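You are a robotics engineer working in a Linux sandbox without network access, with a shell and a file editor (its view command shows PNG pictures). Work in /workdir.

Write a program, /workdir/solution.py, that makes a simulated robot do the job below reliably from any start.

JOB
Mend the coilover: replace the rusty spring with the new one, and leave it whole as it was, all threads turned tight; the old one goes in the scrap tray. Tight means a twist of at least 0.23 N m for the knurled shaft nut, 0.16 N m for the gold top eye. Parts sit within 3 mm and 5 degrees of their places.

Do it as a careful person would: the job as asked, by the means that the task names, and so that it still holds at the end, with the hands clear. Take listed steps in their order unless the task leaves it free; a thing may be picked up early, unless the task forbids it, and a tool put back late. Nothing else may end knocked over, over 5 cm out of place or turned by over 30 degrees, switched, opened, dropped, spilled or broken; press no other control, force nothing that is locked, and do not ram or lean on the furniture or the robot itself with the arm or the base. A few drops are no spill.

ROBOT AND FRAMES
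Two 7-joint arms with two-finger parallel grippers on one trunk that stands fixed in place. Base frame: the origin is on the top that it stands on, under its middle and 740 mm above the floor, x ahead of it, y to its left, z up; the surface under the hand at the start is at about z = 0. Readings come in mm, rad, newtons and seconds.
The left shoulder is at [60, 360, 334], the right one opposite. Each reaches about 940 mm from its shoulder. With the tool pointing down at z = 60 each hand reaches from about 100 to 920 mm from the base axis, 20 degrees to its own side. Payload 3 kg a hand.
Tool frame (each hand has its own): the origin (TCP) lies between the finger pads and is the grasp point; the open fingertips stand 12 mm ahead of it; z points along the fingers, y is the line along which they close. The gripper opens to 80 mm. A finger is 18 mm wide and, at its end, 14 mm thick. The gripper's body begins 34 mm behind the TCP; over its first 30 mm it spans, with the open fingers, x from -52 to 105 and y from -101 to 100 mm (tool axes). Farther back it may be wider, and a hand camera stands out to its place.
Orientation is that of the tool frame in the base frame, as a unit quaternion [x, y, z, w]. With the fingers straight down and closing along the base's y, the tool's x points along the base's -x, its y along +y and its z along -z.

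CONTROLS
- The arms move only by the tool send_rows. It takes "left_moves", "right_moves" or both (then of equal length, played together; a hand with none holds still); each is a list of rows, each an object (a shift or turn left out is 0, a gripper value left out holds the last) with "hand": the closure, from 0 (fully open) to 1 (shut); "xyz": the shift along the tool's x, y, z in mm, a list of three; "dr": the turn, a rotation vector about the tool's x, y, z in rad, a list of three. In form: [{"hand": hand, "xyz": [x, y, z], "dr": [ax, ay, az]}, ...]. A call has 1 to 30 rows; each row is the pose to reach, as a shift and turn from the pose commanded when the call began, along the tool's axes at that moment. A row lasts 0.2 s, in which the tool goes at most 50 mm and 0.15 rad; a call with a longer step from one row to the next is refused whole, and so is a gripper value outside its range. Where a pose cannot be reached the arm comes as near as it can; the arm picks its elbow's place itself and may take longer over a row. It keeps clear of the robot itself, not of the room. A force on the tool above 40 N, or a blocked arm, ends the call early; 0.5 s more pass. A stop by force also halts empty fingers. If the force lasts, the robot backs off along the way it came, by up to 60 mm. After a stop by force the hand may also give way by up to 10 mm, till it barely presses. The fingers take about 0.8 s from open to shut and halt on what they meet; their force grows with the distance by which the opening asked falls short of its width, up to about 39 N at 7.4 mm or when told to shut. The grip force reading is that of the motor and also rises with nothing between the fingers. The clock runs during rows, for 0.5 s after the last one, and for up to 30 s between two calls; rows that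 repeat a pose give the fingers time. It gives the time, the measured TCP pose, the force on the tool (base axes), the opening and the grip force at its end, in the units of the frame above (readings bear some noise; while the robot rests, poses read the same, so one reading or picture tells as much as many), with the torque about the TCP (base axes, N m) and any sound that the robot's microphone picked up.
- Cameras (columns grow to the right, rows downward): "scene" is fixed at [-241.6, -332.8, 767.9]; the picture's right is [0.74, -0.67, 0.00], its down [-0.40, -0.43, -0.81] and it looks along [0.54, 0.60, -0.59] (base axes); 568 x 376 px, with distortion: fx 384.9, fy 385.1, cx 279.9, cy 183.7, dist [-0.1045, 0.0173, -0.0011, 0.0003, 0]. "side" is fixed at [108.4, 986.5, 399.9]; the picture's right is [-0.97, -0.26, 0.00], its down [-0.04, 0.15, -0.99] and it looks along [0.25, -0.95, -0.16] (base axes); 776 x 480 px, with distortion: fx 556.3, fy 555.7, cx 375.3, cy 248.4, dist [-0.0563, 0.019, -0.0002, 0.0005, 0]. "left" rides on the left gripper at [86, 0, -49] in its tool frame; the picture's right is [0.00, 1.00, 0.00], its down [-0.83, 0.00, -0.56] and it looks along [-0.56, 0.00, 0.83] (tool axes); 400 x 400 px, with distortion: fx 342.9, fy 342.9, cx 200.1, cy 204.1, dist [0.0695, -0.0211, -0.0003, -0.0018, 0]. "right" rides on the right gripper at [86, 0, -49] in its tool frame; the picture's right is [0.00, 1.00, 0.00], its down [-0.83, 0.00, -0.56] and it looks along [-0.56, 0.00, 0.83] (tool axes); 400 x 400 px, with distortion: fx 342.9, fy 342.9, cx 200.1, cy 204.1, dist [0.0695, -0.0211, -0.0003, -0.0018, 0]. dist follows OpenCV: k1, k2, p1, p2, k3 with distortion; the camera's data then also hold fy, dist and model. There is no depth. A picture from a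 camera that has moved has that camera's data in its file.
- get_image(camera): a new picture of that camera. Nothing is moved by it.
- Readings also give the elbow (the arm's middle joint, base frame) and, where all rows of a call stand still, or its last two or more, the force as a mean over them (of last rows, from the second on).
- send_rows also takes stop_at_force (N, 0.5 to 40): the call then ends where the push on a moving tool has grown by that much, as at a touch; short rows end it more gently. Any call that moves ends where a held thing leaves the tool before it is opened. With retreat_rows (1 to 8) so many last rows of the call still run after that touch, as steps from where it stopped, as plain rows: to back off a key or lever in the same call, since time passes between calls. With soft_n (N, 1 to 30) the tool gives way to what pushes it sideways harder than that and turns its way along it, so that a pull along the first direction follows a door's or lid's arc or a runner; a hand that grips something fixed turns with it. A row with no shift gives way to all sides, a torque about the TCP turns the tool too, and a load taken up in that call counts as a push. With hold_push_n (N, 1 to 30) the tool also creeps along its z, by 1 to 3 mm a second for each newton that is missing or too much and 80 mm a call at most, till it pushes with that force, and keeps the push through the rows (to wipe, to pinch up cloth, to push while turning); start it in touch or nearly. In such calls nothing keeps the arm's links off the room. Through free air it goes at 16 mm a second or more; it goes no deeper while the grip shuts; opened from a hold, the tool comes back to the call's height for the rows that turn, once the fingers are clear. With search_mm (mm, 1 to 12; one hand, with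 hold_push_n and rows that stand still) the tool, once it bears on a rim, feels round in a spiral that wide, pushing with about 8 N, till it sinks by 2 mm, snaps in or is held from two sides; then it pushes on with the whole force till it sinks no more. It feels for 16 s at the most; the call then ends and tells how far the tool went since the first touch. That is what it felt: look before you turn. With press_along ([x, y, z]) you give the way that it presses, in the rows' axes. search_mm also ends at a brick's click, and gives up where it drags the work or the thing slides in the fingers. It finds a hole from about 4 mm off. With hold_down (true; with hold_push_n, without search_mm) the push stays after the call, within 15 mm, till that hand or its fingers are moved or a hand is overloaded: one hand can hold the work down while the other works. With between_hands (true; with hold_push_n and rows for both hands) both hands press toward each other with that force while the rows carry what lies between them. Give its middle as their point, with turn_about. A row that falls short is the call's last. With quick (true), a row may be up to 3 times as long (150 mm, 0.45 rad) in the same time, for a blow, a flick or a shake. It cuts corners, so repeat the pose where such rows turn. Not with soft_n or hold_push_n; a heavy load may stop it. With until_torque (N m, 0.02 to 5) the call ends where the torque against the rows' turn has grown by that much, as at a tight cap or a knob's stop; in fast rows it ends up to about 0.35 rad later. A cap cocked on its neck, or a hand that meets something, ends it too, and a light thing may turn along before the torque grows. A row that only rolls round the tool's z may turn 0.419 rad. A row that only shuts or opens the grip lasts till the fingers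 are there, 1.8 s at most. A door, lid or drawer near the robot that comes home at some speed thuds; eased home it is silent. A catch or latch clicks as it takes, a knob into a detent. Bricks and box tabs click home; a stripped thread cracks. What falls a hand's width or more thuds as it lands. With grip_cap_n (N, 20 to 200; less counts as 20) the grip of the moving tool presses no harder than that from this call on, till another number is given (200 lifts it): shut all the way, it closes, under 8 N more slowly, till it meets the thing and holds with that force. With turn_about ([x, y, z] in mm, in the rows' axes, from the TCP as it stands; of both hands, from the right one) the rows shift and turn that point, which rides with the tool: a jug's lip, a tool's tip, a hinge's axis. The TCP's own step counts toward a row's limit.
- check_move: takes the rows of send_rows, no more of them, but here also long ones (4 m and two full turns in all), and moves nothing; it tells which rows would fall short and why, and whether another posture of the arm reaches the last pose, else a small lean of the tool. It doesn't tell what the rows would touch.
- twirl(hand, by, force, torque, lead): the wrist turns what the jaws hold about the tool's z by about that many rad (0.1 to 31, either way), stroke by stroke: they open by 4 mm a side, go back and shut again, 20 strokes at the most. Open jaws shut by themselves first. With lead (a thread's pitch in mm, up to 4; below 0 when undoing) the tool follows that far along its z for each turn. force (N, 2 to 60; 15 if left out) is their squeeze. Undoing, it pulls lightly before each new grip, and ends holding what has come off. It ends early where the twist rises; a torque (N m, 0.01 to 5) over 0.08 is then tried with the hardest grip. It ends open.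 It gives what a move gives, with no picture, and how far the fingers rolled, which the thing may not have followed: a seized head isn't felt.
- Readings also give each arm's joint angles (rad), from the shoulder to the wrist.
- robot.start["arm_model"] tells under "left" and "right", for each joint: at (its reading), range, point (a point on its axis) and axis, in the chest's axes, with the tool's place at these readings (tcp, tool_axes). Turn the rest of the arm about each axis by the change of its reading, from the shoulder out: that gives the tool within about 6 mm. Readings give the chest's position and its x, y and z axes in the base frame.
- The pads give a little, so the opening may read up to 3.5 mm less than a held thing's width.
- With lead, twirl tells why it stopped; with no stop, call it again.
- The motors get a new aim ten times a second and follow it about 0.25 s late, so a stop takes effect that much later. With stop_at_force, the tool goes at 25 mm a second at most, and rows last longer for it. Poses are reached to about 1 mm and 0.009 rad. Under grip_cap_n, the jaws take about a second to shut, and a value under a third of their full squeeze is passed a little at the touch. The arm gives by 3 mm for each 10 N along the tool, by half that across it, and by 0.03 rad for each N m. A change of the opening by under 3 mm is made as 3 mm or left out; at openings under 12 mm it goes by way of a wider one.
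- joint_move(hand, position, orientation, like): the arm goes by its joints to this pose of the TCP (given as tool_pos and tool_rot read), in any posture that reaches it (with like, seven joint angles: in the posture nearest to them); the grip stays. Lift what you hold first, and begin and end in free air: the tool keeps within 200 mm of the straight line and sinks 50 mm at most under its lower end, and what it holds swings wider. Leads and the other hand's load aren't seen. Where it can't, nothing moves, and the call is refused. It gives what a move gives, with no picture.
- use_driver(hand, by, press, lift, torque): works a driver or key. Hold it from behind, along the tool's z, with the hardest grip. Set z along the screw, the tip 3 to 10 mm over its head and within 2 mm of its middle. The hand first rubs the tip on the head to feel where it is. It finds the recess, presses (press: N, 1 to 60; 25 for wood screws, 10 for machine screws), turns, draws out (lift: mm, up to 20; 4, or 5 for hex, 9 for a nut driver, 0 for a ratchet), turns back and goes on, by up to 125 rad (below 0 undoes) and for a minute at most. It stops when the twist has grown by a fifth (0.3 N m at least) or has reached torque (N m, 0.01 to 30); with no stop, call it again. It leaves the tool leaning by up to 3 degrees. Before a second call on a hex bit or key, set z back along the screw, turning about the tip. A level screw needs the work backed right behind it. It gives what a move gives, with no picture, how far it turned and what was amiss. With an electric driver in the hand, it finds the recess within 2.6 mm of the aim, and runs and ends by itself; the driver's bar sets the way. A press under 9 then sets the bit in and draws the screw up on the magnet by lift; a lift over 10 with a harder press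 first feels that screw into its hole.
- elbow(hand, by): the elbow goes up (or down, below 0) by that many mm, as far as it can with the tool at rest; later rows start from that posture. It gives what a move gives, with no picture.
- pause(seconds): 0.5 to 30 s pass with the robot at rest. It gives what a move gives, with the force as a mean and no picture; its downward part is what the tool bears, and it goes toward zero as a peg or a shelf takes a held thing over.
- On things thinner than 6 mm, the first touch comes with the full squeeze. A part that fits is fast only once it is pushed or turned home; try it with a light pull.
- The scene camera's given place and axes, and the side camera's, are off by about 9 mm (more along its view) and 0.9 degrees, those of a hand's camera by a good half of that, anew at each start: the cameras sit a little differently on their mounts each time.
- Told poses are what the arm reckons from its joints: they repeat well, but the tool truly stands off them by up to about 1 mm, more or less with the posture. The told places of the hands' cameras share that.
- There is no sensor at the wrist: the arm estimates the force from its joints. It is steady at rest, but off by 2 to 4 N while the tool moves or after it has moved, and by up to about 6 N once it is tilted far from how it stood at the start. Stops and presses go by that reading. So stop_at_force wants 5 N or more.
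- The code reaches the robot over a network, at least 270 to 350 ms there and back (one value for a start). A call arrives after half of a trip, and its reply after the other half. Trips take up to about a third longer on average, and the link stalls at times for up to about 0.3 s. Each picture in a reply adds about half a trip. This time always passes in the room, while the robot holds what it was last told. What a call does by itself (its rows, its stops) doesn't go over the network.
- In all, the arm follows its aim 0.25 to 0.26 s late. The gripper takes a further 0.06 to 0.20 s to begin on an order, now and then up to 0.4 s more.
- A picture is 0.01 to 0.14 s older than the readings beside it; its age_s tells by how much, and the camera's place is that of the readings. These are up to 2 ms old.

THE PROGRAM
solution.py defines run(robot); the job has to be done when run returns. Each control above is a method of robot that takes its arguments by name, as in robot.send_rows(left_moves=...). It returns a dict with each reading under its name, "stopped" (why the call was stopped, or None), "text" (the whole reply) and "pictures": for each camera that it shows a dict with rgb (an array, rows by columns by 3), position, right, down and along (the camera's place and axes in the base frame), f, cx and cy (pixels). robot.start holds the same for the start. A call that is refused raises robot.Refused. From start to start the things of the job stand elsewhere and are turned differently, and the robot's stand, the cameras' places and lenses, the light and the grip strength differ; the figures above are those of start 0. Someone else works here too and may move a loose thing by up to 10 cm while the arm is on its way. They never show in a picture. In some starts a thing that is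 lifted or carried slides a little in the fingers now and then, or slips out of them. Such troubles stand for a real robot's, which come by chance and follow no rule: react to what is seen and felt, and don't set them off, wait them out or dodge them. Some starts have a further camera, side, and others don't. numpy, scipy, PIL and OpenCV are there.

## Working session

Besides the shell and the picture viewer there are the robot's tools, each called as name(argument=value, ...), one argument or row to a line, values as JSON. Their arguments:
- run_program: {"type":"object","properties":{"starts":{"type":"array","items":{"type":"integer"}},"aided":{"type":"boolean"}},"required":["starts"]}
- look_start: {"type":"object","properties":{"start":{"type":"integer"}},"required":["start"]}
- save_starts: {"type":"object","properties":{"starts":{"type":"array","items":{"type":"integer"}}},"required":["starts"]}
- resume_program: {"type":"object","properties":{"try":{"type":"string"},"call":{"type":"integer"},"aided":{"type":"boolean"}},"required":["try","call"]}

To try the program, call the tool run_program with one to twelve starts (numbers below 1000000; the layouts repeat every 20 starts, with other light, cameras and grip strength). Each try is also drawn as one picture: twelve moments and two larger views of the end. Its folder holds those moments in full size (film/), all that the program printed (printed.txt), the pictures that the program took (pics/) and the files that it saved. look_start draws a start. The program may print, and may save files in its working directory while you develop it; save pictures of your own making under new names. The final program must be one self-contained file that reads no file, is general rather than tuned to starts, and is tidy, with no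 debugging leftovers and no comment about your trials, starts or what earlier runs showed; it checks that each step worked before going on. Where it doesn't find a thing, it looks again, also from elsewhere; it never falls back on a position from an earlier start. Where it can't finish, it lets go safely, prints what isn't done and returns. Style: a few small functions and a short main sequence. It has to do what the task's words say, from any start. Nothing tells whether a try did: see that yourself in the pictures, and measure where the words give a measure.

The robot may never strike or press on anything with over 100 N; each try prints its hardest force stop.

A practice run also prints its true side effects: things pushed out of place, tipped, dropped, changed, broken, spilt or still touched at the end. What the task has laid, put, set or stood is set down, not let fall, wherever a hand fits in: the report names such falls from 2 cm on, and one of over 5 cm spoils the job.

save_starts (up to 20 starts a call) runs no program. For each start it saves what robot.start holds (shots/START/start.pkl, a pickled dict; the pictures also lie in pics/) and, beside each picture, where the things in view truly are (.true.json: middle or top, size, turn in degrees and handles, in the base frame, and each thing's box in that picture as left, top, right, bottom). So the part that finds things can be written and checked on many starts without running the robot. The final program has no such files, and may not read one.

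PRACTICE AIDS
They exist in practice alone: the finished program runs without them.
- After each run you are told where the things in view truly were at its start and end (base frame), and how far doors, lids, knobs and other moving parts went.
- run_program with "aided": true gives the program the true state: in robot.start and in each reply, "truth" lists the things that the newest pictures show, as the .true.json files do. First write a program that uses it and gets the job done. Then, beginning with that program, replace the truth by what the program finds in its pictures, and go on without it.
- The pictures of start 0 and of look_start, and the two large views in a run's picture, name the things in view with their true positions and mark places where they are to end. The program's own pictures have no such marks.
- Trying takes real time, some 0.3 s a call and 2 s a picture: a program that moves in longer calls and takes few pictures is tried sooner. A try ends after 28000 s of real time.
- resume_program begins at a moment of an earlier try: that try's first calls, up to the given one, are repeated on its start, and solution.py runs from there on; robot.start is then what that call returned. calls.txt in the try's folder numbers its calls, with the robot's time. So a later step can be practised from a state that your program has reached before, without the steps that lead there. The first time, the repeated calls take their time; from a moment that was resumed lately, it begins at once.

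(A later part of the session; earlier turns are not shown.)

```bash
cd /workdir && cat src/a_parts.py src/b_view.py
```

```text
"""Mends the coilover.

The right arm takes the parts off one by one, parks them, swaps the spring and builds up again.
Discs, nut and eye are held from above. Springs and coupler sit too deep on the shaft for that: they
are held from the side and wait on the upright main spring (the "tower"), where the hand fits.
Every part is looked at before it is taken and after it is put; one that fell is found and stood up.
The left arm only fetches what the right one cannot reach.
Lengths are in mm and in the base frame; yaw, tilt and heading are in degrees.
"""
from collections import namedtuple
from contextlib import suppress
from itertools import islice, product
from operator import attrgetter

import cv2
import numpy as np
from scipy.optimize import least_squares
from scipy.spatial.transform import Rotation

# level: height of the part's foot on the damper; hold, side_hold: how far over its middle it is gripped;
# pry: how far it forces the turning jaws apart once it is tight.
Part = namedtuple('Part', 'name colour radius bore height level hold side_hold pitch turns twist pry', defaults=[0] * 5)
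EYE = Part('gold top eye', 'gold', 15, 0, 40, 203, 7.5, 12, pitch=1.25, turns=4, twist=0.16, pry=1.3)
NUT = Part('knurled shaft nut', 'grey', 15.4, 4.8, 10, 192, 8.5, pitch=1.5, turns=6, twist=0.23, pry=0.8)
PERCH = Part('black top perch', 'black', 26, 5.4, 12, 180, 8)
WASHER = Part('bronze thrust washer', 'bronze', 21, 5.4, 8, 172, 10)
SEAT = Part('white spring seat', 'white', 27, 5.4, 12, 160, 12)
MAIN = Part('yellow main spring', 'gold', 25.7, 18.8, 80, 84, 32, 30)
COUPLER = Part('red spring coupler', 'red', 28, 15.5, 16, 72, 9, 5)
RUSTY = Part('rusty spring', 'rust', 25.7, 18.8, 26, 50, 7, 13)
NEW = Part('new spring', 'blue', 25.7, 18.8, 26, 50, 7, 13)
ONE_WAY_UP = (EYE, NUT, PERCH, SEAT)
STEP = 4.3  # the length of the narrow ends of perch, seat and coupler
# What each ring stands on in the tower, and the height of its foot there.
TOWER = {MAIN: (None, 0), COUPLER: (MAIN, 76), RUSTY: (COUPLER, 88), NEW: (COUPLER, 88)}

# Least and greatest hue, saturation and brightness, with the table's grey at brightness 1.
COLOURS = {'red': ((-20, .45, .15), (12, 1, 9)), 'rust': ((13, .4, .15), (32, 1, 1.1)),
           'bronze': ((20, .4, .3), (36, 1, 9)), 'gold': ((35, .45, .2), (60, 1, 9)),
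           'green': ((75, .1, .1), (185, 1, .8)), 'blue': ((200, .4, .15), (245, 1, 9)),
           'black': ((-60, 0, 0), (300, .4, .55)), 'grey': ((-60, 0, .3), (300, .25, 9)),
           'white': ((-60, 0, 1.08), (300, .3, 9)), 'paper': ((-60, 0, 1.33), (300, .3, 9))}
FAIR_FIT, GOOD_FIT = 0.17, 0.3

TABLE, TABLE_SPAN, ROLLING_SPAN = (330, 100, 0), (330, 560, 0), (440, 640, 0)
SHAFT_TOP = 208
TRAVEL_HEIGHT, SWING_HEIGHT = 275, 360
TIGHTEST_HEIGHT = 125  # the wrist is level with the shoulder, so the elbow is bent most
ROOMY = 16
LEEWAY = 5  # a tilted hand may let go this far over the table
UP = np.array([0., 0., 1.])

# Points of the hand, in tool axes.
CAMERA, SIGHT = np.array([86, 0, -49]), np.array([-0.56, 0, 0.83])
FINGERTIPS = np.array([(9, 0, 12), (-9, 0, 12)])
CORNERS = np.vstack([FINGERTIPS, (-50, 0, -42), (105, 0, -34)])
SIDE_POSTURES = [0.9, 0.3, 0.0, 2.4, 2.4, 1.15, 0.3], [0.9, 0.3, 0.0, 2.4, 2.4, 1.15, -2.8]
REST_POSTURE = [0.8, -0.5, -1.3, 1.7, -0.45, 1.55, 0.0]
DRAWN_IN_POSTURE = [0.0, -0.7, 0.0, 2.4, 0.0, 1.44, 0.0]

# The columns of rot are the thing's own axes: z runs through a bore, x along the eye's ring or the tray.
Pose = namedtuple('Pose', 'middle rot')
Fit = namedtuple('Fit', 'score pose')
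# An arm takes a part with the tool axes rot, and sets it down on the spot with the tool axes put_rot.
Carry = namedtuple('Carry', 'arm rot spot put_rot')
score_of = attrgetter('score')


class GiveUp(Exception):
    """The job cannot be finished."""


class Retry(GiveUp):
    """A step went wrong in a way that a new look and another go may mend."""


def attitude(heading, tilt=0, roll=0):
    """A thing's axes, with its top tilted towards the heading."""
    return Rotation.from_euler('ZYZ', [heading, tilt, roll], degrees=True).as_matrix()


def frame(yaw, tilt=0):
    """Tool axes with the camera on the yaw side and the fingers tilted from the vertical that way."""
    return attitude(yaw, -tilt) * [1, -1, -1]


def frames(*tilts):
    """Tool axes all round at these tilts, the easiest first."""
    return [frame(270 + turn, tilt) for tilt in tilts for turn in sorted(range(-180, 180, 15), key=abs)]


TOP, SIDES = frame(270), [frame(yaw, 72) for yaw in (90, 105, 75, 120, 60)]


def tilt_of(axis):
    return np.degrees(np.arccos(np.clip(axis[2], -1, 1)))


def heading_of(direction):
    return np.degrees(np.arctan2(direction[1], direction[0]))


def angle_between(a, b):
    return np.degrees(np.arccos(np.clip(((a * b).sum() - 1) / 2, -1, 1)))


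def apart(a, b):
    return np.hypot(a[0] - b[0], a[1] - b[1])


def place(pose, points):
    return pose.middle + np.asarray(points) @ pose.rot.T


def upright(pose):
    return pose.rot[2, 2] > 0.999


def upside_down(pose):
    return pose.rot[2, 2] < -0.5


def level(pose):
    return abs(pose.rot[2, 2]) > 0.999


def levelled(part, rot, limit):
    """The attitude, made exactly upright or upside down if it is within the limit of that."""
    if rot[2, 2] < 0 and part not in ONE_WAY_UP:
        rot = rot * [1, -1, -1]
    tilt = tilt_of(rot[:, 2])
    return attitude(heading_of(rot[:, 0]), 180 * (tilt > 90)) if abs(tilt - 90) > 90 - limit else rot


def extent(part, rot, direction):
    """How far the part reaches from its middle in that direction."""
    x, y, z = direction @ rot
    if part is EYE:
        return max(14.3 * np.hypot(x, z) + 6.8 * abs(y) + 5.7 * z, -20 * z)
    return np.hypot(x, y) * part.radius + abs(z) * part.height / 2


def set_down(part, spot, rot):
    return Pose(spot + extent(part, rot, -UP) * UP, rot)


def width_of(part, pose, rot):
    """The part's width between the jaws."""
    return sum(extent(part, pose.rot, side * rot[:, 1]) for side in (1, -1))


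def opening_for(part):
    return 2 * part.radius + 22


def lowest(rot, points):
    """The least height of the TCP at which these points of the hand clear the table."""
    return 1.2 - (points @ rot[2]).min()


def grasp_point(part, pose, rot):
    """Where the TCP goes to hold the part; from the side it stays short, to keep the camera off the shaft."""
    top = pose.rot[:, 2] * (-1 if upside_down(pose) else 1)
    along = rot[:, 2] @ top
    if part.side_hold and along > -0.53:
        offset = part.side_hold * top - 4 * (rot[:, 2] - along * top)
    else:
        offset = (part.hold - STEP * (part is SEAT and upside_down(pose))) * top
    point = pose.middle + offset - rot[:, 1] * (rot[:, 1] @ offset) + part.bore * abs(rot[:, 1] @ top) * UP * (not level(pose))
    return np.r_[point[:2], max(point[2], lowest(rot, FINGERTIPS))]


def put_point(part, pose, carry):
    """Where the TCP is when the carry has set the part down, and the part's pose then."""
    turn = carry.put_rot @ carry.rot.T
    end = set_down(part, carry.spot, turn @ pose.rot)
    return end.middle + turn @ (grasp_point(part, pose, carry.rot) - pose.middle), end


def look_point(part, pose, rot):
    """Where the TCP goes for the camera to see the part from close by."""
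    return pose.middle + (extent(part, pose.rot, UP) + 15) * UP - 60 * rot[:, 2]


def wall_at(x):
    """A wall across the back of the table, as a very wide post."""
    return x + 1e5, 0, 1e5, 2000


def clearance(balls, posts):
    """Least gap between balls (x, y, z, radius) and upright posts (x, y, radius, height)."""
    balls, posts = np.asarray(balls, float)[..., None, :], np.asarray(posts, float)
    beside = np.hypot(balls[..., 0] - posts[:, 0], balls[..., 1] - posts[:, 1]) - posts[:, 2]
    return (np.maximum(beside, balls[..., 2] - posts[:, 3]) - balls[..., 3]).min(axis=(-1, -2))


def in_sight(camera, points, posts):
    """Whether the line from the camera to each of the points passes no post."""
    lines = np.linspace(points, points + 0.8 * (camera - points), 12, axis=-2)
    return clearance(np.insert(lines, 3, 0, axis=-1), posts) > 0


class View:
    """A hand camera's picture, with the error of its mount (shift and turn, in its own axes) taken out."""

    def __init__(self, picture, error):
        self.picture, self.masks = picture, {}
        self.mount(error)
        rgb = cv2.GaussianBlur(picture['rgb'].astype(np.float32), (0, 0), 1.3) + 2
        pixels = rgb[:300].reshape(-1, 3)
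        greyish = np.ptp(pixels, axis=1) < 0.3 * pixels.max(axis=1)
        self.rgb = rgb / np.median(pixels[greyish] if greyish.any() else pixels, axis=0)
        self.hsv = cv2.cvtColor(self.rgb, cv2.COLOR_RGB2HSV)
        self.hsv[..., 0] = (self.hsv[..., 0] + 60) % 360 - 60
        self.rgb[305:, :125] = self.rgb[305:, 275:] = np.nan  # the fingers

    def mount(self, error):
        axes = np.column_stack([self.picture[name] for name in ('right', 'down', 'along')])
        self.origin = self.picture['position'] + axes @ error[:3]
        self.axes = axes @ Rotation.from_rotvec(error[3:]).as_matrix()

    def local(self, points):
        return (points - self.origin) @ self.axes

    def project(self, points):
        local = self.local(points)
        x, y = (local[..., k] / np.maximum(local[..., 2], 1) for k in (0, 1))
        k1, k2, p1, p2, _ = self.picture.get('dist', np.zeros(5))
        rr = np.minimum(x * x + y * y, 1.5)
        gain = 1 + k1 * rr + k2 * rr * rr
        x, y = x * gain + 2 * p1 * x * y + p2 * (rr + 2 * x * x), y * gain + p1 * (rr + 2 * y * y) + 2 * p2 * x * y
        focal = self.picture['f'], self.picture.get('fy', self.picture['f'])
        return np.stack([x, y], -1) * focal + (self.picture['cx'], self.picture['cy'])

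    def sample(self, points, colour=None):
        """The picture, or the share of that colour, at a 2-D array of points in space; NaN where out of sight."""
        if colour and colour not in self.masks:
            self.masks[colour] = cv2.inRange(self.hsv, *COLOURS[colour]) / np.float32(255) + 0 * self.rgb[..., 0]
        return cv2.remap(self.masks[colour] if colour else self.rgb, self.project(points).astype(np.float32), None,
                         cv2.INTER_LINEAR, borderValue=(np.nan,) * 3)


# Each edge is a point, the edge's direction and the normals of the two faces that meet there.
# The points of the halo lie beside the thing and should not have its colour.
# A coiled thing has many edges that look alike: its colour has to end at its outline.
Shape = namedtuple('Shape', 'colour edges halo coiled', defaults=[None, False])


def circle(radius, height, facing, count=32, bore=False):
    out = np.array([attitude(angle)[:, 0] for angle in np.arange(count) * 360 / count])
    face = np.tile(facing * UP, (count, 1))
    return np.stack([radius * out + height * UP, np.cross(face, -out if bore else out), face, out * (not bore)], 1)


def rectangle(length, width, height):
    return np.array([(out * a / 2 + np.cross(UP, out) * t * b + height * UP, np.cross(UP, out), UP, 0 * UP)
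                     for out, a, b in zip([attitude(90 * k)[:, 0] for k in range(4)], (length, width) * 2, (width, length) * 2)
                     for t in np.linspace(-0.45, 0.45, 9)])


def turned(edges, rot, shift):
    return edges @ rot.T + np.outer([1, 0, 0, 0], shift)


def shape_of(part):
    half = part.height / 2
    if part is EYE:
        ring = np.vstack([circle(radius, 6.6 * end, end, count, bore) for end in (1, -1)
                          for radius, count, bore in ((14.3, 24, False), (7.3, 10, True))])
        ring = turned(ring, attitude(90, 90), 5.7 * UP)
        return Shape(part.colour, np.vstack([ring[ring[:, 0, 2] > -5], circle(11, -half, -1, 20)]))
    edges = []
    for end in (1, -1):
        narrowed = (part, end) in ((COUPLER, 1), (COUPLER, -1), (SEAT, -1), (PERCH, 1))
        edges += [circle(part.radius, end * (half - STEP * narrowed), end), circle(part.bore, end * half, end, 16, bore=True)]
    return Shape(part.colour, np.vstack(edges), coiled=part is MAIN)


def leaflet_shape():
    """The lower part of the leaning board, about the middle of its front edge."""
    slope = attitude(0, -63)
    edges, *wider = (turned(rectangle(200, 420 + more, 0)[9:], slope, 100 * slope[:, 0]) for more in (0, 40, 170, 240))
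    beside, before = [np.r_[board[:9], board[18:]] for board in wider], [edges[9:18] - (gap, 0, 0) for gap in (4, 9)]
    return Shape('paper', edges, halo=np.vstack(beside + before)[:, 0])


def lattice(middle, spans, step):
    lines = [np.arange(-(span // step), span // step + 1) * step for span in spans]
    return middle + np.stack(np.meshgrid(*lines), -1).reshape(-1, 3)


# Things that stand on the table: their shapes, and the places and headings at which they are sought.
PLATE = Shape('green', rectangle(90, 120, 8)), lattice(TABLE, TABLE_SPAN, 8), [0]
TRAY = Shape('red', rectangle(140, 110, 28)), lattice(TABLE, TABLE_SPAN, 12), range(0, 180, 15)
LEAFLET = leaflet_shape(), lattice((480, 200, 0), (160, 320, 0), 8), range(-24, 25, 3)
SPARE = shape_of(NEW), lattice(TABLE + NEW.height / 2 * UP, TABLE_SPAN, 7), [0]


def mean_seen(values, least):
    values = np.hstack(values)
    return np.nansum(values, axis=1) / np.maximum(np.isfinite(values).sum(axis=1), least)


def rate(views, shape, middles, rots, gap):
    """How well (0 to 1) the shape's edges show in the views, with its colour inside, at each of the poses."""
    point, along, face, wall = (shape.edges[:, k] @ np.swapaxes(rots, -1, -2) for k in range(4))
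    point = point + middles[:, None]
    steps, tones, outlines = [], [], []
    for view in views:
        sight = view.origin - point
        on_face, on_wall = (np.einsum('...k,...k', sight, normal) for normal in (face, wall))
        out = np.cross(along, sight)
        out *= (np.sign(on_face - on_wall) / np.linalg.norm(out, axis=2))[..., None]
        out[np.maximum(on_face, on_wall) <= 0] = np.nan
        span = max(gap, np.linalg.norm(view.origin - middles[0]) / 200)
        step = np.tanh(2 * np.linalg.norm(view.sample(point - span * out) - view.sample(point + span * out), axis=2))
        tones.append(view.sample(point - max(span, 2) * out, shape.colour))
        steps.append(step * (0.3 + 0.7 * tones[-1]))
        if shape.coiled:
            inside, beyond = (np.max([view.sample(point + way * depth * out, shape.colour) for depth in (5, 9)], axis=0) for way in (-1, 1))
            outlines.append(np.where(on_face * on_wall < 0, inside * (1 - beyond), np.nan))
    least = 0.5 * len(shape.edges)
    score = mean_seen(steps, least) * np.minimum(1, 0.15 + 1.5 * mean_seen(tones, least))
    if shape.coiled:
        score *= np.minimum(1, 1.5 * mean_seen(outlines, least))
    if shape.halo is not None:
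        halo = shape.halo @ np.swapaxes(rots, -1, -2) + middles[:, None]
        score *= (1 - mean_seen([view.sample(halo, shape.colour) for view in views], 9)) ** 3
    return score


def scan(views, shape, middles, rot, gap):
    """The scores of the shape at each of the middles."""
    return np.concatenate([rate(views, shape, chunk, rot, gap) for chunk in np.array_split(middles, len(middles) // 500 + 1)])


def best_of(views, shape, middles, rot, gap):
    scores = scan(views, shape, middles, rot, gap)
    return Fit(scores.max(), Pose(middles[scores.argmax()], rot))


def refine(views, shape, pose, shift, turn):
    """Tries poses ever closer round the best, first by that shift and turn along and about x, y and z."""
    random, (middle, rot) = np.random.default_rng(0), pose
    for shrink in 0.8 ** np.arange(14):
        shifts, turns = random.normal(size=(2, 200, 3)) * shrink * np.array([shift, np.radians(turn)])[:, None]
        gap = 0.6 * shrink * max(shift)
        best = np.argsort(rate(views, shape, middle + shifts, Rotation.from_rotvec(turns).as_matrix() @ rot, gap))[-8:]
        middle, rot = middle + shifts[best].mean(axis=0), Rotation.from_rotvec(turns[best].mean(axis=0)).as_matrix() @ rot
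    return Fit(rate(views, shape, middle[None], rot, 1.05)[0], Pose(middle, rot))


def fit_fixture(views, shape, middles, headings):
    """The best fit of a thing that stands on the table."""
    start = max((best_of(views, shape, middles, attitude(heading), 7) for heading in headings), key=score_of)
    return refine(views, shape, start.pose, (8, 8, 0), (0, 0, np.ptp(headings[:2]) / 2))


def rests(part):
    """The attitudes in which the part can rest on a level surface."""
    if part is EYE:
        return ([attitude(heading) for heading in range(0, 180, 30)]
                + [attitude(heading, *lying) for lying in ((99, 90), (81, 0)) for heading in range(0, 360, 24)])
    ends = 2 if part in (PERCH, SEAT) else 1
    return ([attitude(0, 180 * end) for end in range(ends)]
            + [attitude(heading, 90) for heading in range(0, 180 * ends, 15 if part is MAIN else 22)])


def plausible(part, fit, bench, posts):
    """The fit, marked down if it is afloat or sunk in something, or a disc on its edge: any edge looks like that."""
    middle, rot = fit.pose
    room, foot = clearance([(*middle, 0)], posts), middle[2] - extent(part, rot, -UP)
    afloat = min(room - np.hypot(part.radius, part.height / 2), foot)
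    sunk = foot < -3 or (part is not MAIN and room < part.height / 4 - 4 and not bench.stacked(part, fit.pose))
    on_edge = part.height < 20 and abs(rot[2, 2]) < 0.5
    return fit._replace(score=fit.score * min(0.4 if sunk else 0.7 if on_edge else 1, np.interp(afloat, (2, 10), (1, 0.4))))


def may_show(view, part, middles):
    """Whether the view has the part's colour, and more than a plain surface, round each of the middles."""
    patch = middles[:, None] + lattice(0, (1, 1, 0), 0.5) * part.radius
    return (view.sample(patch, part.colour).mean(axis=1) > 0.1) & (view.sample(patch).std(axis=1).max(axis=1) > 0.05)


def resting_fits(views, part, bench, grid):
    """Fits of the part at rest on whatever is at the grid's points, the best first."""
    shape, spots, posts = shape_of(part), bench.surface(part, grid), bench.posts(part)
    spots = spots[np.any([may_show(view, part, spots + 10 * UP) for view in views], axis=0)]
    spots = np.array([spot for spot in spots if any(in_sight(view.origin, spot + 8 * UP, posts) for view in views)])
    fits = []
    for rot in rests(part) if len(spots) else []:
        middles = set_down(part, spots, rot).middle
        scores = scan(views, shape, middles, rot, 3)
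        fits += [plausible(part, Fit(scores[k], Pose(middles[k], rot)), bench, posts) for k in np.argsort(scores)[-40:]]
    return sorted(fits, key=score_of, reverse=True)


def distinct(fits, count, distance, angle=360):
    """The first so many fits that are that far from, or turned against, the ones before."""
    kept = []
    for fit in fits:
        if len(kept) < count and all(apart(fit.pose.middle, other.pose.middle) > distance
                                     or angle_between(fit.pose.rot, other.pose.rot) > angle for other in kept):
            kept.append(fit)
    return kept


def locate(views, part, guess, bench):
    """Where the part is: as guessed or, if that fits clearly better, at rest near by, askew or higher up."""
    def refined(starts, shift, turn):
        fits = [refine(views, shape, fit.pose, shift, turn) for fit in starts]
        return max((plausible(part, fit, bench, posts) for fit in fits), key=score_of)

    shape, posts = shape_of(part), bench.posts(part)
    near, above = (best_of(views, shape, lattice(guess.middle + rise * UP, (12, 12, rise), 3), guess.rot, 2) for rise in (0, 27))
    span = 25 if near.score > GOOD_FIT else 75
    others = distinct(resting_fits(views, part, bench, lattice(guess.middle, (span, span, 0), 5)), 3, 20, 40)
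    if part in (PERCH, SEAT):
        others.append(best_of(views, shape, lattice(guess.middle, (12, 12, 0), 3), guess.rot * [1, -1, -1], 2))
    best = refined([near], (2.5, 2.5, 0), (0, 0, 12))
    for fit, lead in ((refined(others or [near], (2.5, 2.5, 0), (0, 0, 12)), 1.1 if guess is bench.poses[part] else 1),
                      (refined([near, above] + others, (4, 4, 5), (12, 12, 12)), 1.2)):
        best = fit if fit.score > lead * best.score else best
    middle, rot = best.pose.middle, levelled(part, best.pose.rot, 7)
    if part in TOWER and abs(rot[2, 2]) < 0.2:  # a lying ring is taken by the end that has more room
        rot = max(rot, rot * [1, -1, -1], key=lambda rot: clearance([(*(middle + 60 * rot[:, 2] + 50 * UP), 0)], posts))
    return Fit(best.score, Pose(middle, rot))
```

```bash
cd /workdir && cat src/c_arm.py src/d_bench.py
```

```text
class Arm:
    """One arm: its readings, its moves and a model of its joints."""

    def __init__(self, robot, side):
        self.robot, self.side, self.reply = robot, side, robot.start
        self.model = {key: np.array(value) for key, value in robot.start['arm_model'][side].items()}
        self.model['range'][3, 0] = 0.6  # the elbow stays well bent
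        self.chest, self.mirror = np.array(robot.start['chest position']), self.model['axis'][0, 2]
        self.camera_error, self.fixtures = np.zeros(6), [wall_at(620)]
        self.state, self.solved, self.shunned = None, {}, []

    def read(self, name):
        return np.array(self.reply[f'{self.side}_{name}'], float)

    pos = property(lambda self: self.read('tool_pos'))
    rot = property(lambda self: Rotation.from_quat(self.read('tool_rot')).as_matrix())
    joints = property(lambda self: self.read('joint angles'))
    width = property(lambda self: float(self.read('width')))
    holding = property(lambda self: self.width > 6 and self.read('gripper_force') > 10)

    def view(self):
        return View(self.robot.get_image(camera=self.side)['pictures'][self.side], self.camera_error)

    def send(self, rows, **options):
        """Plays the rows; tells whether they were stopped early."""
        self.reply = self.robot.send_rows(**{f'{self.side}_moves': rows}, **options)
        if 'left the tool' in (self.reply['stopped'] or ''):
            raise Retry('it slipped out of the fingers')
        return bool(self.reply['stopped'])

    def fail(self, pos, rot, why='the arm did not get there'):
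        """Notes a pose that is not to be tried again, and that the posture needs setting afresh."""
        self.state = None
        self.shunned.append((pos, rot))
        raise Retry(why)

    def rows_to(self, pos, rot, step=35):
        """Rows along the straight way to a pose."""
        shift, turn = self.rot.T @ (pos - self.pos), Rotation.from_matrix(self.rot.T @ rot).as_rotvec()
        count = int(max(np.linalg.norm(shift) / step, np.linalg.norm(turn) / 0.13)) + 1
        return [dict(xyz=list(shift * k / count), dr=list(turn * k / count)) for k in range(1, count + 1)]

    def move(self, pos, rot=None, step=35, touch=None):
        """Goes straight to a pose, or until it touches something with that force."""
        rot = self.rot if rot is None else rot
        for _ in range(4):
            rows = self.rows_to(pos, rot, step)
            stopped = self.send(rows[:30], **({'stop_at_force': touch} if touch else {}))
            if stopped or len(rows) <= 30:
                break
        if not (touch and stopped) and (np.linalg.norm(pos - self.pos) > 6 or angle_between(rot, self.rot) > 5):
            self.fail(pos, rot)

    def lower(self, height, slack):
        """Goes down gently, to just under that height or to a touch; tells whether it came within the slack."""
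        for _ in range(2):
            self.move(np.r_[self.pos[:2], height - 2], step=4, touch=6)
            if self.pos[2] < height + slack:
                return True
        return False

    def rise(self, height):
        if self.pos[2] < height - 2:
            self.move(np.r_[self.pos[:2], height])

    def reach(self, pos, rot, over=0, height=TRAVEL_HEIGHT):
        """Goes up to that height, across and down to so far over the pose; for a wide turn, by the joints."""
        turn, end = angle_between(self.rot, rot), pos + over * UP
        postures = self.postures(pos, rot) or self.postures(end, rot)
        if (self.state != 'working' or (turn > 45 and self.rot[:, 2] @ rot[:, 2] < 0.99)
                or (postures and abs(postures[0] - self.joints).max() > 1.9)):
            self.swing(np.r_[pos[:2], max(end[2], SWING_HEIGHT)], rot, (postures or self.fail(pos, rot))[0])
        else:
            if turn > 10 or apart(pos, self.pos) > 65:
                self.rise(height)
            self.move(np.r_[pos[:2], max(end[2], self.pos[2])], rot)
        if self.pos[2] > end[2] + 2:
            self.move(end, rot)

    def swing(self, pos, rot, joints):
        """Goes up and back from the wall as far as it can, and on by the joints, if need be close to the robot."""
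        x, y, z = *self.pos[:2], max(self.pos[2], SWING_HEIGHT)
        for clear in np.array([(x, y, z), (min(x, 440), y, z)]):
            if np.linalg.norm(clear - self.pos) > 15 and (self.send(self.rows_to(clear, self.rot)) or self.pos[2] < 120):
                self.fail(pos, rot)
        drawn_in = *self.skeleton(DRAWN_IN_POSTURE)[:2], DRAWN_IN_POSTURE
        if not (self.joint_move(pos, rot, joints) or (self.joint_move(*drawn_in) and self.joint_move(pos, rot, joints))):
            self.fail(pos, rot)
        self.state = 'working'

    def sweeps_clear(self, start, end):
        """Whether the arm keeps off the fixtures on its way from one posture to the other."""
        gaps = [clearance(self.balls(*self.skeleton(joints)[:2], 80, joints), self.fixtures) for joints in np.linspace(start, end, 15)]
        return min(gaps) > min(12, gaps[0], gaps[-1]) - 4

    def joint_move(self, pos, rot, joints):
        if not self.sweeps_clear(self.joints, joints):
            return False
        try:
            self.reply = self.robot.joint_move(hand=self.side, position=list(pos), like=list(joints),
                                               orientation=list(Rotation.from_matrix(rot).as_quat()))
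        except self.robot.Refused:
            return False
        return not self.reply['stopped']

    def rest(self):
        """Folds the arm away, with the shoulder's narrow side to the table."""
        if self.state != 'resting':
            self.swing(*self.skeleton(REST_POSTURE)[:2], REST_POSTURE)
        self.state = 'resting'

    def roll(self, angle, pitch=0, **options):
        """Turns about the tool's z, following a thread of that pitch; tells whether it was stopped early."""
        steps = np.linspace(0, angle, int(abs(angle) / 0.35) + 2)[1:]
        return self.send([dict(dr=[0, 0, a], xyz=[0, 0, a * pitch / (2 * np.pi)]) for a in steps], **options)

    def open(self, width=80):
        self.send([dict(hand=1 - width / 80)])

    def close(self):
        self.send([dict(hand=1)])

    def skeleton(self, joints):
        """Tool position and axes, and a point on each joint's axis with its direction."""
        axes = self.model['axis'] / np.linalg.norm(self.model['axis'], axis=1, keepdims=True)
        turns = Rotation.from_rotvec(axes * (joints - self.model['at'])[:, None]).as_matrix()
        rot, shift, points, directions = np.eye(3), self.chest, [], []
        for point, axis, turn in zip(self.model['point'], axes, turns):
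            points.append(rot @ point + shift)
            directions.append(rot @ axis)
            rot, shift = rot @ turn, shift + rot @ (point - turn @ point)
        return rot @ self.model['tcp'] + shift, rot @ self.model['tool_axes'].T, np.array(points), np.array(directions)

    def solve(self, pos, rot, joints):
        """Joint angles for a pose, near the given ones and off the joints' limits, or None."""
        for _ in range(40):
            tcp, axes, points, directions = self.skeleton(joints)
            error = np.r_[(pos - tcp) / 300, Rotation.from_matrix(rot @ axes.T).as_rotvec()]
            if np.linalg.norm(error) < 0.003:
                return joints
            jacobian = np.vstack([np.cross(directions, tcp - points).T / 300, directions.T])
            change = jacobian.T @ np.linalg.solve(jacobian @ jacobian.T + 1e-3 * np.eye(6), error)
            joints = np.clip(joints + change * min(1, 0.4 / abs(change).max()), *(self.model['range'] + [0.08, -0.08]).T)
        return None

    def postures(self, pos, rot):
        key = tuple(np.round(np.r_[pos, 100 * rot.ravel()]))
        if key not in self.solved:
            self.solved[key] = self.work_out_postures(pos, rot)
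        return self.solved[key]

    def work_out_postures(self, pos, rot):
        """Joint angles, elbow up, for the hand high above a pose and come down to it, or None."""
        bearing = self.mirror * np.radians(heading_of(pos - self.chest - self.model['point'][0]))
        last = (bearing - self.mirror * np.arctan2(-rot[0, 1], rot[1, 1]) + 1.25 * np.pi) % (2 * np.pi) - 1.25 * np.pi
        seeds = [[bearing, 0.3, 0, 2.1, 0, 0.75, last]]
        if tilt_of(-rot[:, 2]) > 45:
            seeds.insert(0, SIDE_POSTURES[int(rot[2, 0] < 0)])
        for seed in seeds:
            way = [np.array(seed)]
            for height in (SWING_HEIGHT, TIGHTEST_HEIGHT, 0):
                way.append(None if way[-1] is None else self.solve(np.r_[pos[:2], max(pos[2], height)], rot, way[-1]))
            if way[-1] is not None and abs(np.array(way)[:, 2]).max() < 0.9:
                return way[1], way[-1]
        return None

    def balls(self, pos, rot, opening, joints=None):
        """Balls (x, y, z, radius) that fill the hand and, given the joint angles, the forearm."""
        fingers = [(0, side * (opening / 2 + out), z, radius) for side in (-1, 1)
                   for out, z, radius in ((7, 3, 9), (12, -12, 10), (20, -26, 12))]
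        body = [(x, y, z, 20) for x in (-32, 12) for y in range(-81, 82, 27) for z in (-54, -80)]
        balls = np.array(fingers + body + [(55, 0, -58, 22), (83, 0, -58, 22), (0, 0, -130, 48), (0, 0, -190, 52)], float)
        balls[:, :3] = balls[:, :3] @ rot.T + pos
        if joints is None:
            return balls
        _, _, points, directions = self.skeleton(joints)
        fork = points[5] + 85 * self.mirror * directions[5]  # the forearm holds the wrist from one side
        return np.vstack([balls, (*fork, 52), np.c_[np.linspace(points[5], points[3], 6), np.full(6, 72)]])

    def has_room(self, pos, rot, opening, posts, gap):
        """Whether the arm reaches the pose, and comes down to it with that gap to the posts."""
        if (pos[2] < lowest(rot, CORNERS) - 0.1 or clearance(self.balls(pos, rot, opening), posts) < gap
                or any(apart(pos, at) < 60 and angle_between(rot, axes) < 25 for at, axes in self.shunned)):
            return False
        postures = self.postures(pos, rot)
        return bool(postures) and clearance(self.balls(pos, rot, opening, postures[1]), posts) >= gap


def good_grips(part, pose):
    """Grips that leave the part level: the tool axes, and the tool's tilt for setting it down."""
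    if level(pose):
        across_flats = [frame(heading_of(pose.rot[:, 0]) + turn) for turn in (0, 180)]
        return [(rot, 0) for rot in (across_flats if part is EYE else frames(0))]
    heading, tilt = heading_of(pose.rot[:, 2]), tilt_of(pose.rot[:, 2])
    tip = tilt - 180 if tilt > 135 else tilt
    grips = [(frame(heading + turn, lean), lean + way * share * tip) for share in (1, 0.9, 0.8)
             for lean in (0, 20, -15, 35, -25, -30, 50, 60) for turn, way in ((0, 1), (180, -1))]
    return [grip for grip in grips if grip[1] < 85]


def any_grips(part, pose):
    """Grips that move the part as it lies."""
    heading = heading_of(pose.rot[:, 0 if level(pose) else 2]) if part is EYE or not level(pose) else 270
    turns = sorted(range(-180, 180, 15), key=lambda turn: (turn % 90 > 0, abs(turn)))
    grips = [(frame(heading + turn, tilt), tilt) for tilt in (0, 20, 35, 50) for turn in turns]
    return [grip for grip in grips if width_of(part, pose, grip[0]) < opening_for(part) - 6]


def turning_grips():
    """Grips for a disc that is upside down on the damper: set down past its edge, it tips right way up."""
    return [(frame(yaw, tilt), tilt + 122) for tilt in (-62, -70) for yaw in (265, 250, 280, 235, 295, 220, 205)]


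class Bench:
    """What stands where on the table, and where there is room."""

    def __init__(self, right, left, axis, tray, leaflet):
        self.right, self.left = right, left
        self.axis, self.side_error = axis, np.zeros(3)
        self.tray, self.leaflet = tray, leaflet
        self.tower = self.tower_side = self.damper_side = self.side_room = None
        self.poses = {part: set_down(part, self.damper_spot(part), attitude(270))
                      for part in (EYE, NUT, PERCH, WASHER, SEAT, MAIN, COUPLER, RUSTY)}

    def damper_spot(self, part):
        """Where the part's foot goes on the damper; from the side, things are seen a little off their places."""
        return self.axis + self.side_error * (part in TOWER) + part.level * UP

    def tower_spot(self, part):
        below, height = TOWER[part]
        return np.r_[(self.poses[below].middle if below else self.tower)[:2], height]

    def on_damper(self, pose):
        return apart(pose.middle, self.axis) < 12 and pose.middle[2] > 50

    def on_tower(self, part, pose):
        shift = pose.middle - set_down(part, self.tower_spot(part), pose.rot).middle
        return upright(pose) and apart(shift, (0, 0)) < 12 and abs(shift[2]) < 5

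    def stacked(self, part, pose):
        """Whether the part is at or over one of its own places in a stack."""
        spots = [self.damper_spot(part)] + ([self.tower_spot(part)] if part in TOWER else [])
        return any(apart(pose.middle, spot) < 20 and pose.middle[2] > spot[2] for spot in spots)

    def in_tray(self, part, pose):
        reach = [extent(part, pose.rot, axis) for axis in self.tray.rot.T]
        return (abs((pose.middle - self.tray.middle) @ self.tray.rot) + reach < (73, 58, 62)).all()

    def supports(self, without):
        """What a part may rest on, as posts: the damper's plate and its bolts, the tray's floor and the other parts."""
        posts = [(*(self.axis[:2] + (dx, dy)), 25, 8) for dx in (-22, 22) for dy in (-38, 0, 38)]
        posts += [(*(self.axis[:2] + (dx, dy)), 8, 14) for dx in (-33, 33) for dy in (-48, 48)]
        posts += [(*place(self.tray, [u, v, 0])[:2], 35, 4) for u in (-40, 0, 40) for v in (-24, 24)]
        return posts + [(*pose.middle[:2], np.hypot(part.radius, 0 if level(pose) else part.height / 2),
                         pose.middle[2] + extent(part, pose.rot, UP)) for part, pose in self.poses.items() if part is not without]

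    def surface(self, part, grid):
        """The grid's points at the height of what the part would rest on there."""
        x, y, radius, height = np.array(self.supports(part)).T
        return np.c_[grid[:, :2], ((np.hypot(grid[:, :1] - x, grid[:, 1:2] - y) < radius) * height).max(axis=1)]

    def fixtures(self):
        """The tall things, as posts: the damper, the leaflet and the wall that it stands before."""
        board = [(*place(self.leaflet, [u, v, 0])[:2], 14, min(265, 2 * u))
                 for u in (10, 30, 50, 70, 90, 115, 145, 180) for v in np.linspace(-205, 205, 21)]
        return board + [wall_at(max(board)[0] + 8), (*self.axis[:2], 6, SHAFT_TOP)]

    def posts(self, without=None, floor=0):
        """Everything in the way above that floor, as posts."""
        x, y, _ = self.axis
        robot = [(0, 0, 42, 900), (60, 360, 98, 450), (60, -360, 98, 450)]
        damper = [(x, y, 16, 130), (x, y, 30, 50)] + [(x, y - dy, 15, 42) for dy in (40, 55, 72)]
        rim = [(*place(self.tray, [u, v, 0])[:2], 6, 28)
               for u in np.linspace(-67, 67, 12) for v in np.linspace(-52, 52, 10) if abs(u) > 66 or abs(v) > 51]
        posts = np.array(robot + damper + rim + self.fixtures() + self.supports(without))
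        return posts[posts[:, 3] > floor + 4.5 * (floor > 2)]

    def spots(self, *places):
        """Spots of the table in front of the robot, the nearest to the damper and those places first."""
        spots = lattice((360, -40, 0), (200, 340, 0), 20)
        return sorted(spots, key=lambda spot: sum(apart(spot, place) for place in (self.axis, *places)))

    def side_poses(self, spot, rot):
        """The lowest poses in which the right hand takes a ring on that spot from the side, and looks at it."""
        return [(point(MAIN, set_down(MAIN, spot, np.eye(3)), rot), rot) for point in (grasp_point, look_point)]

    def open_side(self, spot, posts, gaps):
        """The first tool axes for side work on the spot that leave one of these gaps, or None."""
        return next((rot for gap, rot in product(gaps, SIDES)
                     if all(self.right.has_room(*pose, 80, posts, gap) for pose in self.side_poses(spot, rot))), None)

    def room_taken(self, spot, rot):
        """The balls of the right arm at side work on the spot."""
        return np.vstack([self.right.balls(pos, rot, 80, self.right.postures(pos, rot)[1]) for pos, _ in self.side_poses(spot, rot)])

    def plan_tower(self):
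        """Picks the side to work from at the damper, and a spot for the tower that is open from a side and from above."""
        posts = self.posts(NEW)
        self.damper_side = self.open_side(self.axis, [post for post in posts if apart(post, self.axis) > 75], (12, 4, -6, -18))
        if self.damper_side is None:
            raise GiveUp('the springs cannot be reached from the side')
        at_damper = self.room_taken(self.axis, self.damper_side)
        for gap, spare, spot in product((20, 12, 4), (125, 0), self.spots()):
            if (apart(spot, self.poses[NEW].middle) >= spare and apart(spot, self.tray.middle) > 105 + gap
                    and clearance([(*spot[:2], 0, 60)], posts) > 0 and clearance(at_damper, [(*spot[:2], 28, 115)]) > gap
                    and any(self.right.has_room(spot + 95 * UP, rot, 80, posts, gap) for rot in frames(0))):
                self.tower, self.tower_side = spot, self.open_side(spot, posts, [gap])
                if self.tower_side is not None:
                    self.side_room = np.vstack([at_damper, self.room_taken(spot, self.tower_side)])
                    return
        raise GiveUp('there is no room to stand the main spring')

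    def is_free(self, part, spot, posts, gap):
        """Whether the part can wait on that spot of the table without being in the way."""
        reach = max(part.radius, part.height / 2)
        return (clearance([(*spot[:2], 0, reach + 15)], posts) > gap and apart(spot, self.tower) > reach + 55 + gap
                and clearance(self.side_room, [(*spot[:2], reach, part.height)]) > min(gap, 15))

    def at_hand(self, part, pose, posts, gap):
        """Whether the right arm has a good grip for the part there."""
        return any(self.right.has_room(grasp_point(part, pose, rot), rot, opening_for(part), posts, gap)
                   for rot, _ in good_grips(part, pose))

    def viewpoints(self, part, pose, goal):
        """Poses of the right hand from which its camera sees the part, the nearest first."""
        if part in TOWER and (self.on_damper(pose) or (goal != 'tray' and self.on_tower(part, pose))):
            rot = self.damper_side if self.on_damper(pose) else self.tower_side
            return [(look_point(part, pose, rot) + rise * UP, rot) for rise in (0, 70)]
        if self.on_damper(pose):
            return [(look_point(part, pose, rot), rot) for rot in (frame(180), frame(360))]
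        posts = self.posts(part)
        backs = (70, 220, 0) if part is MAIN else (0, 90, 220)
        ways = [(look_point(part, pose, rot) - back * rot @ SIGHT, rot) for back in backs for rot in frames(0, 20, 35)]
        return ((pos, rot) for pos, rot in ways
                if in_sight(pos + rot @ CAMERA, pose.middle, posts) and self.right.has_room(pos, rot, 80, posts, ROOMY))

    def grips(self, part, pose, arm, gap):
        """Ways for the arm to take the part with that gap, the best first: tool axes and tilt for setting it down."""
        if self.on_damper(pose) and not upside_down(pose):
            return [(TOP, 0)]
        posts = self.posts(part, pose.middle[2] - extent(part, pose.rot, -UP))
        grips = turning_grips() if self.on_damper(pose) else good_grips(part, pose)
        if gap < ROOMY and not self.on_damper(pose):
            grips += any_grips(part, pose)
        return (grip for grip in grips if arm.has_room(grasp_point(part, pose, grip[0]), grip[0], opening_for(part), posts, gap))

    def fits(self, part, pose, carry, posts, gap):
        """Whether the hand has room at the end of the carry."""
        pos, _ = put_point(part, pose, carry)
        return carry.arm.has_room(pos + LEEWAY * UP, carry.put_rot, opening_for(part), posts, gap)

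    def carry_on(self, part, pose, goal, arm, rot, tilt):
        """A carry with that grip to the part's goal, or to the tower on the way there, or None."""
        if goal == 'table' or not level(pose) or self.on_damper(pose) or arm is self.left:
            return None
        if part not in TOWER:
            square = any(np.allclose(rot, good) for good, _ in good_grips(part, pose))
            spot = self.damper_spot(part) + STEP * (part is SEAT and upside_down(pose)) * UP
            return Carry(arm, rot, spot, TOP) if square else None
        spot = self.tray.middle + 4 * UP if goal == 'tray' else self.tower_spot(part) - self.side_error
        posts, carries = self.posts(part, spot[2]), [Carry(arm, rot, spot, put_rot) for put_rot in frames(tilt)]
        return next((carry for gap in (ROOMY, 7, 3) for carry in carries if self.fits(part, pose, carry, posts, gap)), None)

    def carry_aside(self, part, pose, goal, arm, rot, tilt):
        """A carry with that grip to a free spot where the right arm can take the part again, or None."""
        posts, choice = self.posts(part), frames(tilt)
        if put_point(part, pose, Carry(arm, rot, 0 * UP, choice[0]))[0][2] + LEEWAY < lowest(choice[0], CORNERS):
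            return None
        spots = [spot for spot in self.spots(pose.middle) if arm is self.right or spot[1] > -200]
        for gap in (20, 12, 4):
            for spot in (spot for spot in spots if self.is_free(part, spot, posts, gap)):
                for carry in (Carry(arm, rot, spot, put_rot) for put_rot in choice):
                    settled = set_down(part, spot, levelled(part, put_point(part, pose, carry)[1].rot, 60))
                    if self.fits(part, pose, carry, posts, gap) and self.at_hand(part, settled, posts, gap):
                        return carry
        return None

    def plan(self, part, pose, goal, gaps=(ROOMY, 7, 1)):
        """The next carry with one of these gaps: towards the part's goal, or else to a better place; or None."""
        if part in TOWER and self.on_damper(pose):
            return Carry(self.right, self.damper_side, self.tower_spot(part), self.tower_side)
        if part in TOWER and goal == 'damper' and self.on_tower(part, pose):
            return Carry(self.right, self.tower_side, self.damper_spot(part), self.damper_side)
        ways = [(arm, gap) for arm, gap in product((self.right, self.left), gaps) if arm is self.right or gap < ROOMY]
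        carries = (route(part, pose, goal, arm, *grip) for route, (arm, gap) in product((self.carry_on, self.carry_aside), ways)
                   for grip in self.grips(part, pose, arm, gap))
        return next(filter(None, carries), None)

    def neighbours(self, part):
        """The loose parts round that one, the topmost first."""
        near = [other for other, pose in self.poses.items() if other is not part and not self.on_damper(pose)
                and not self.in_tray(other, pose) and apart(pose.middle, self.poses[part].middle) < 130]
        return sorted(near, key=lambda other: -self.poses[other].middle[2])
```

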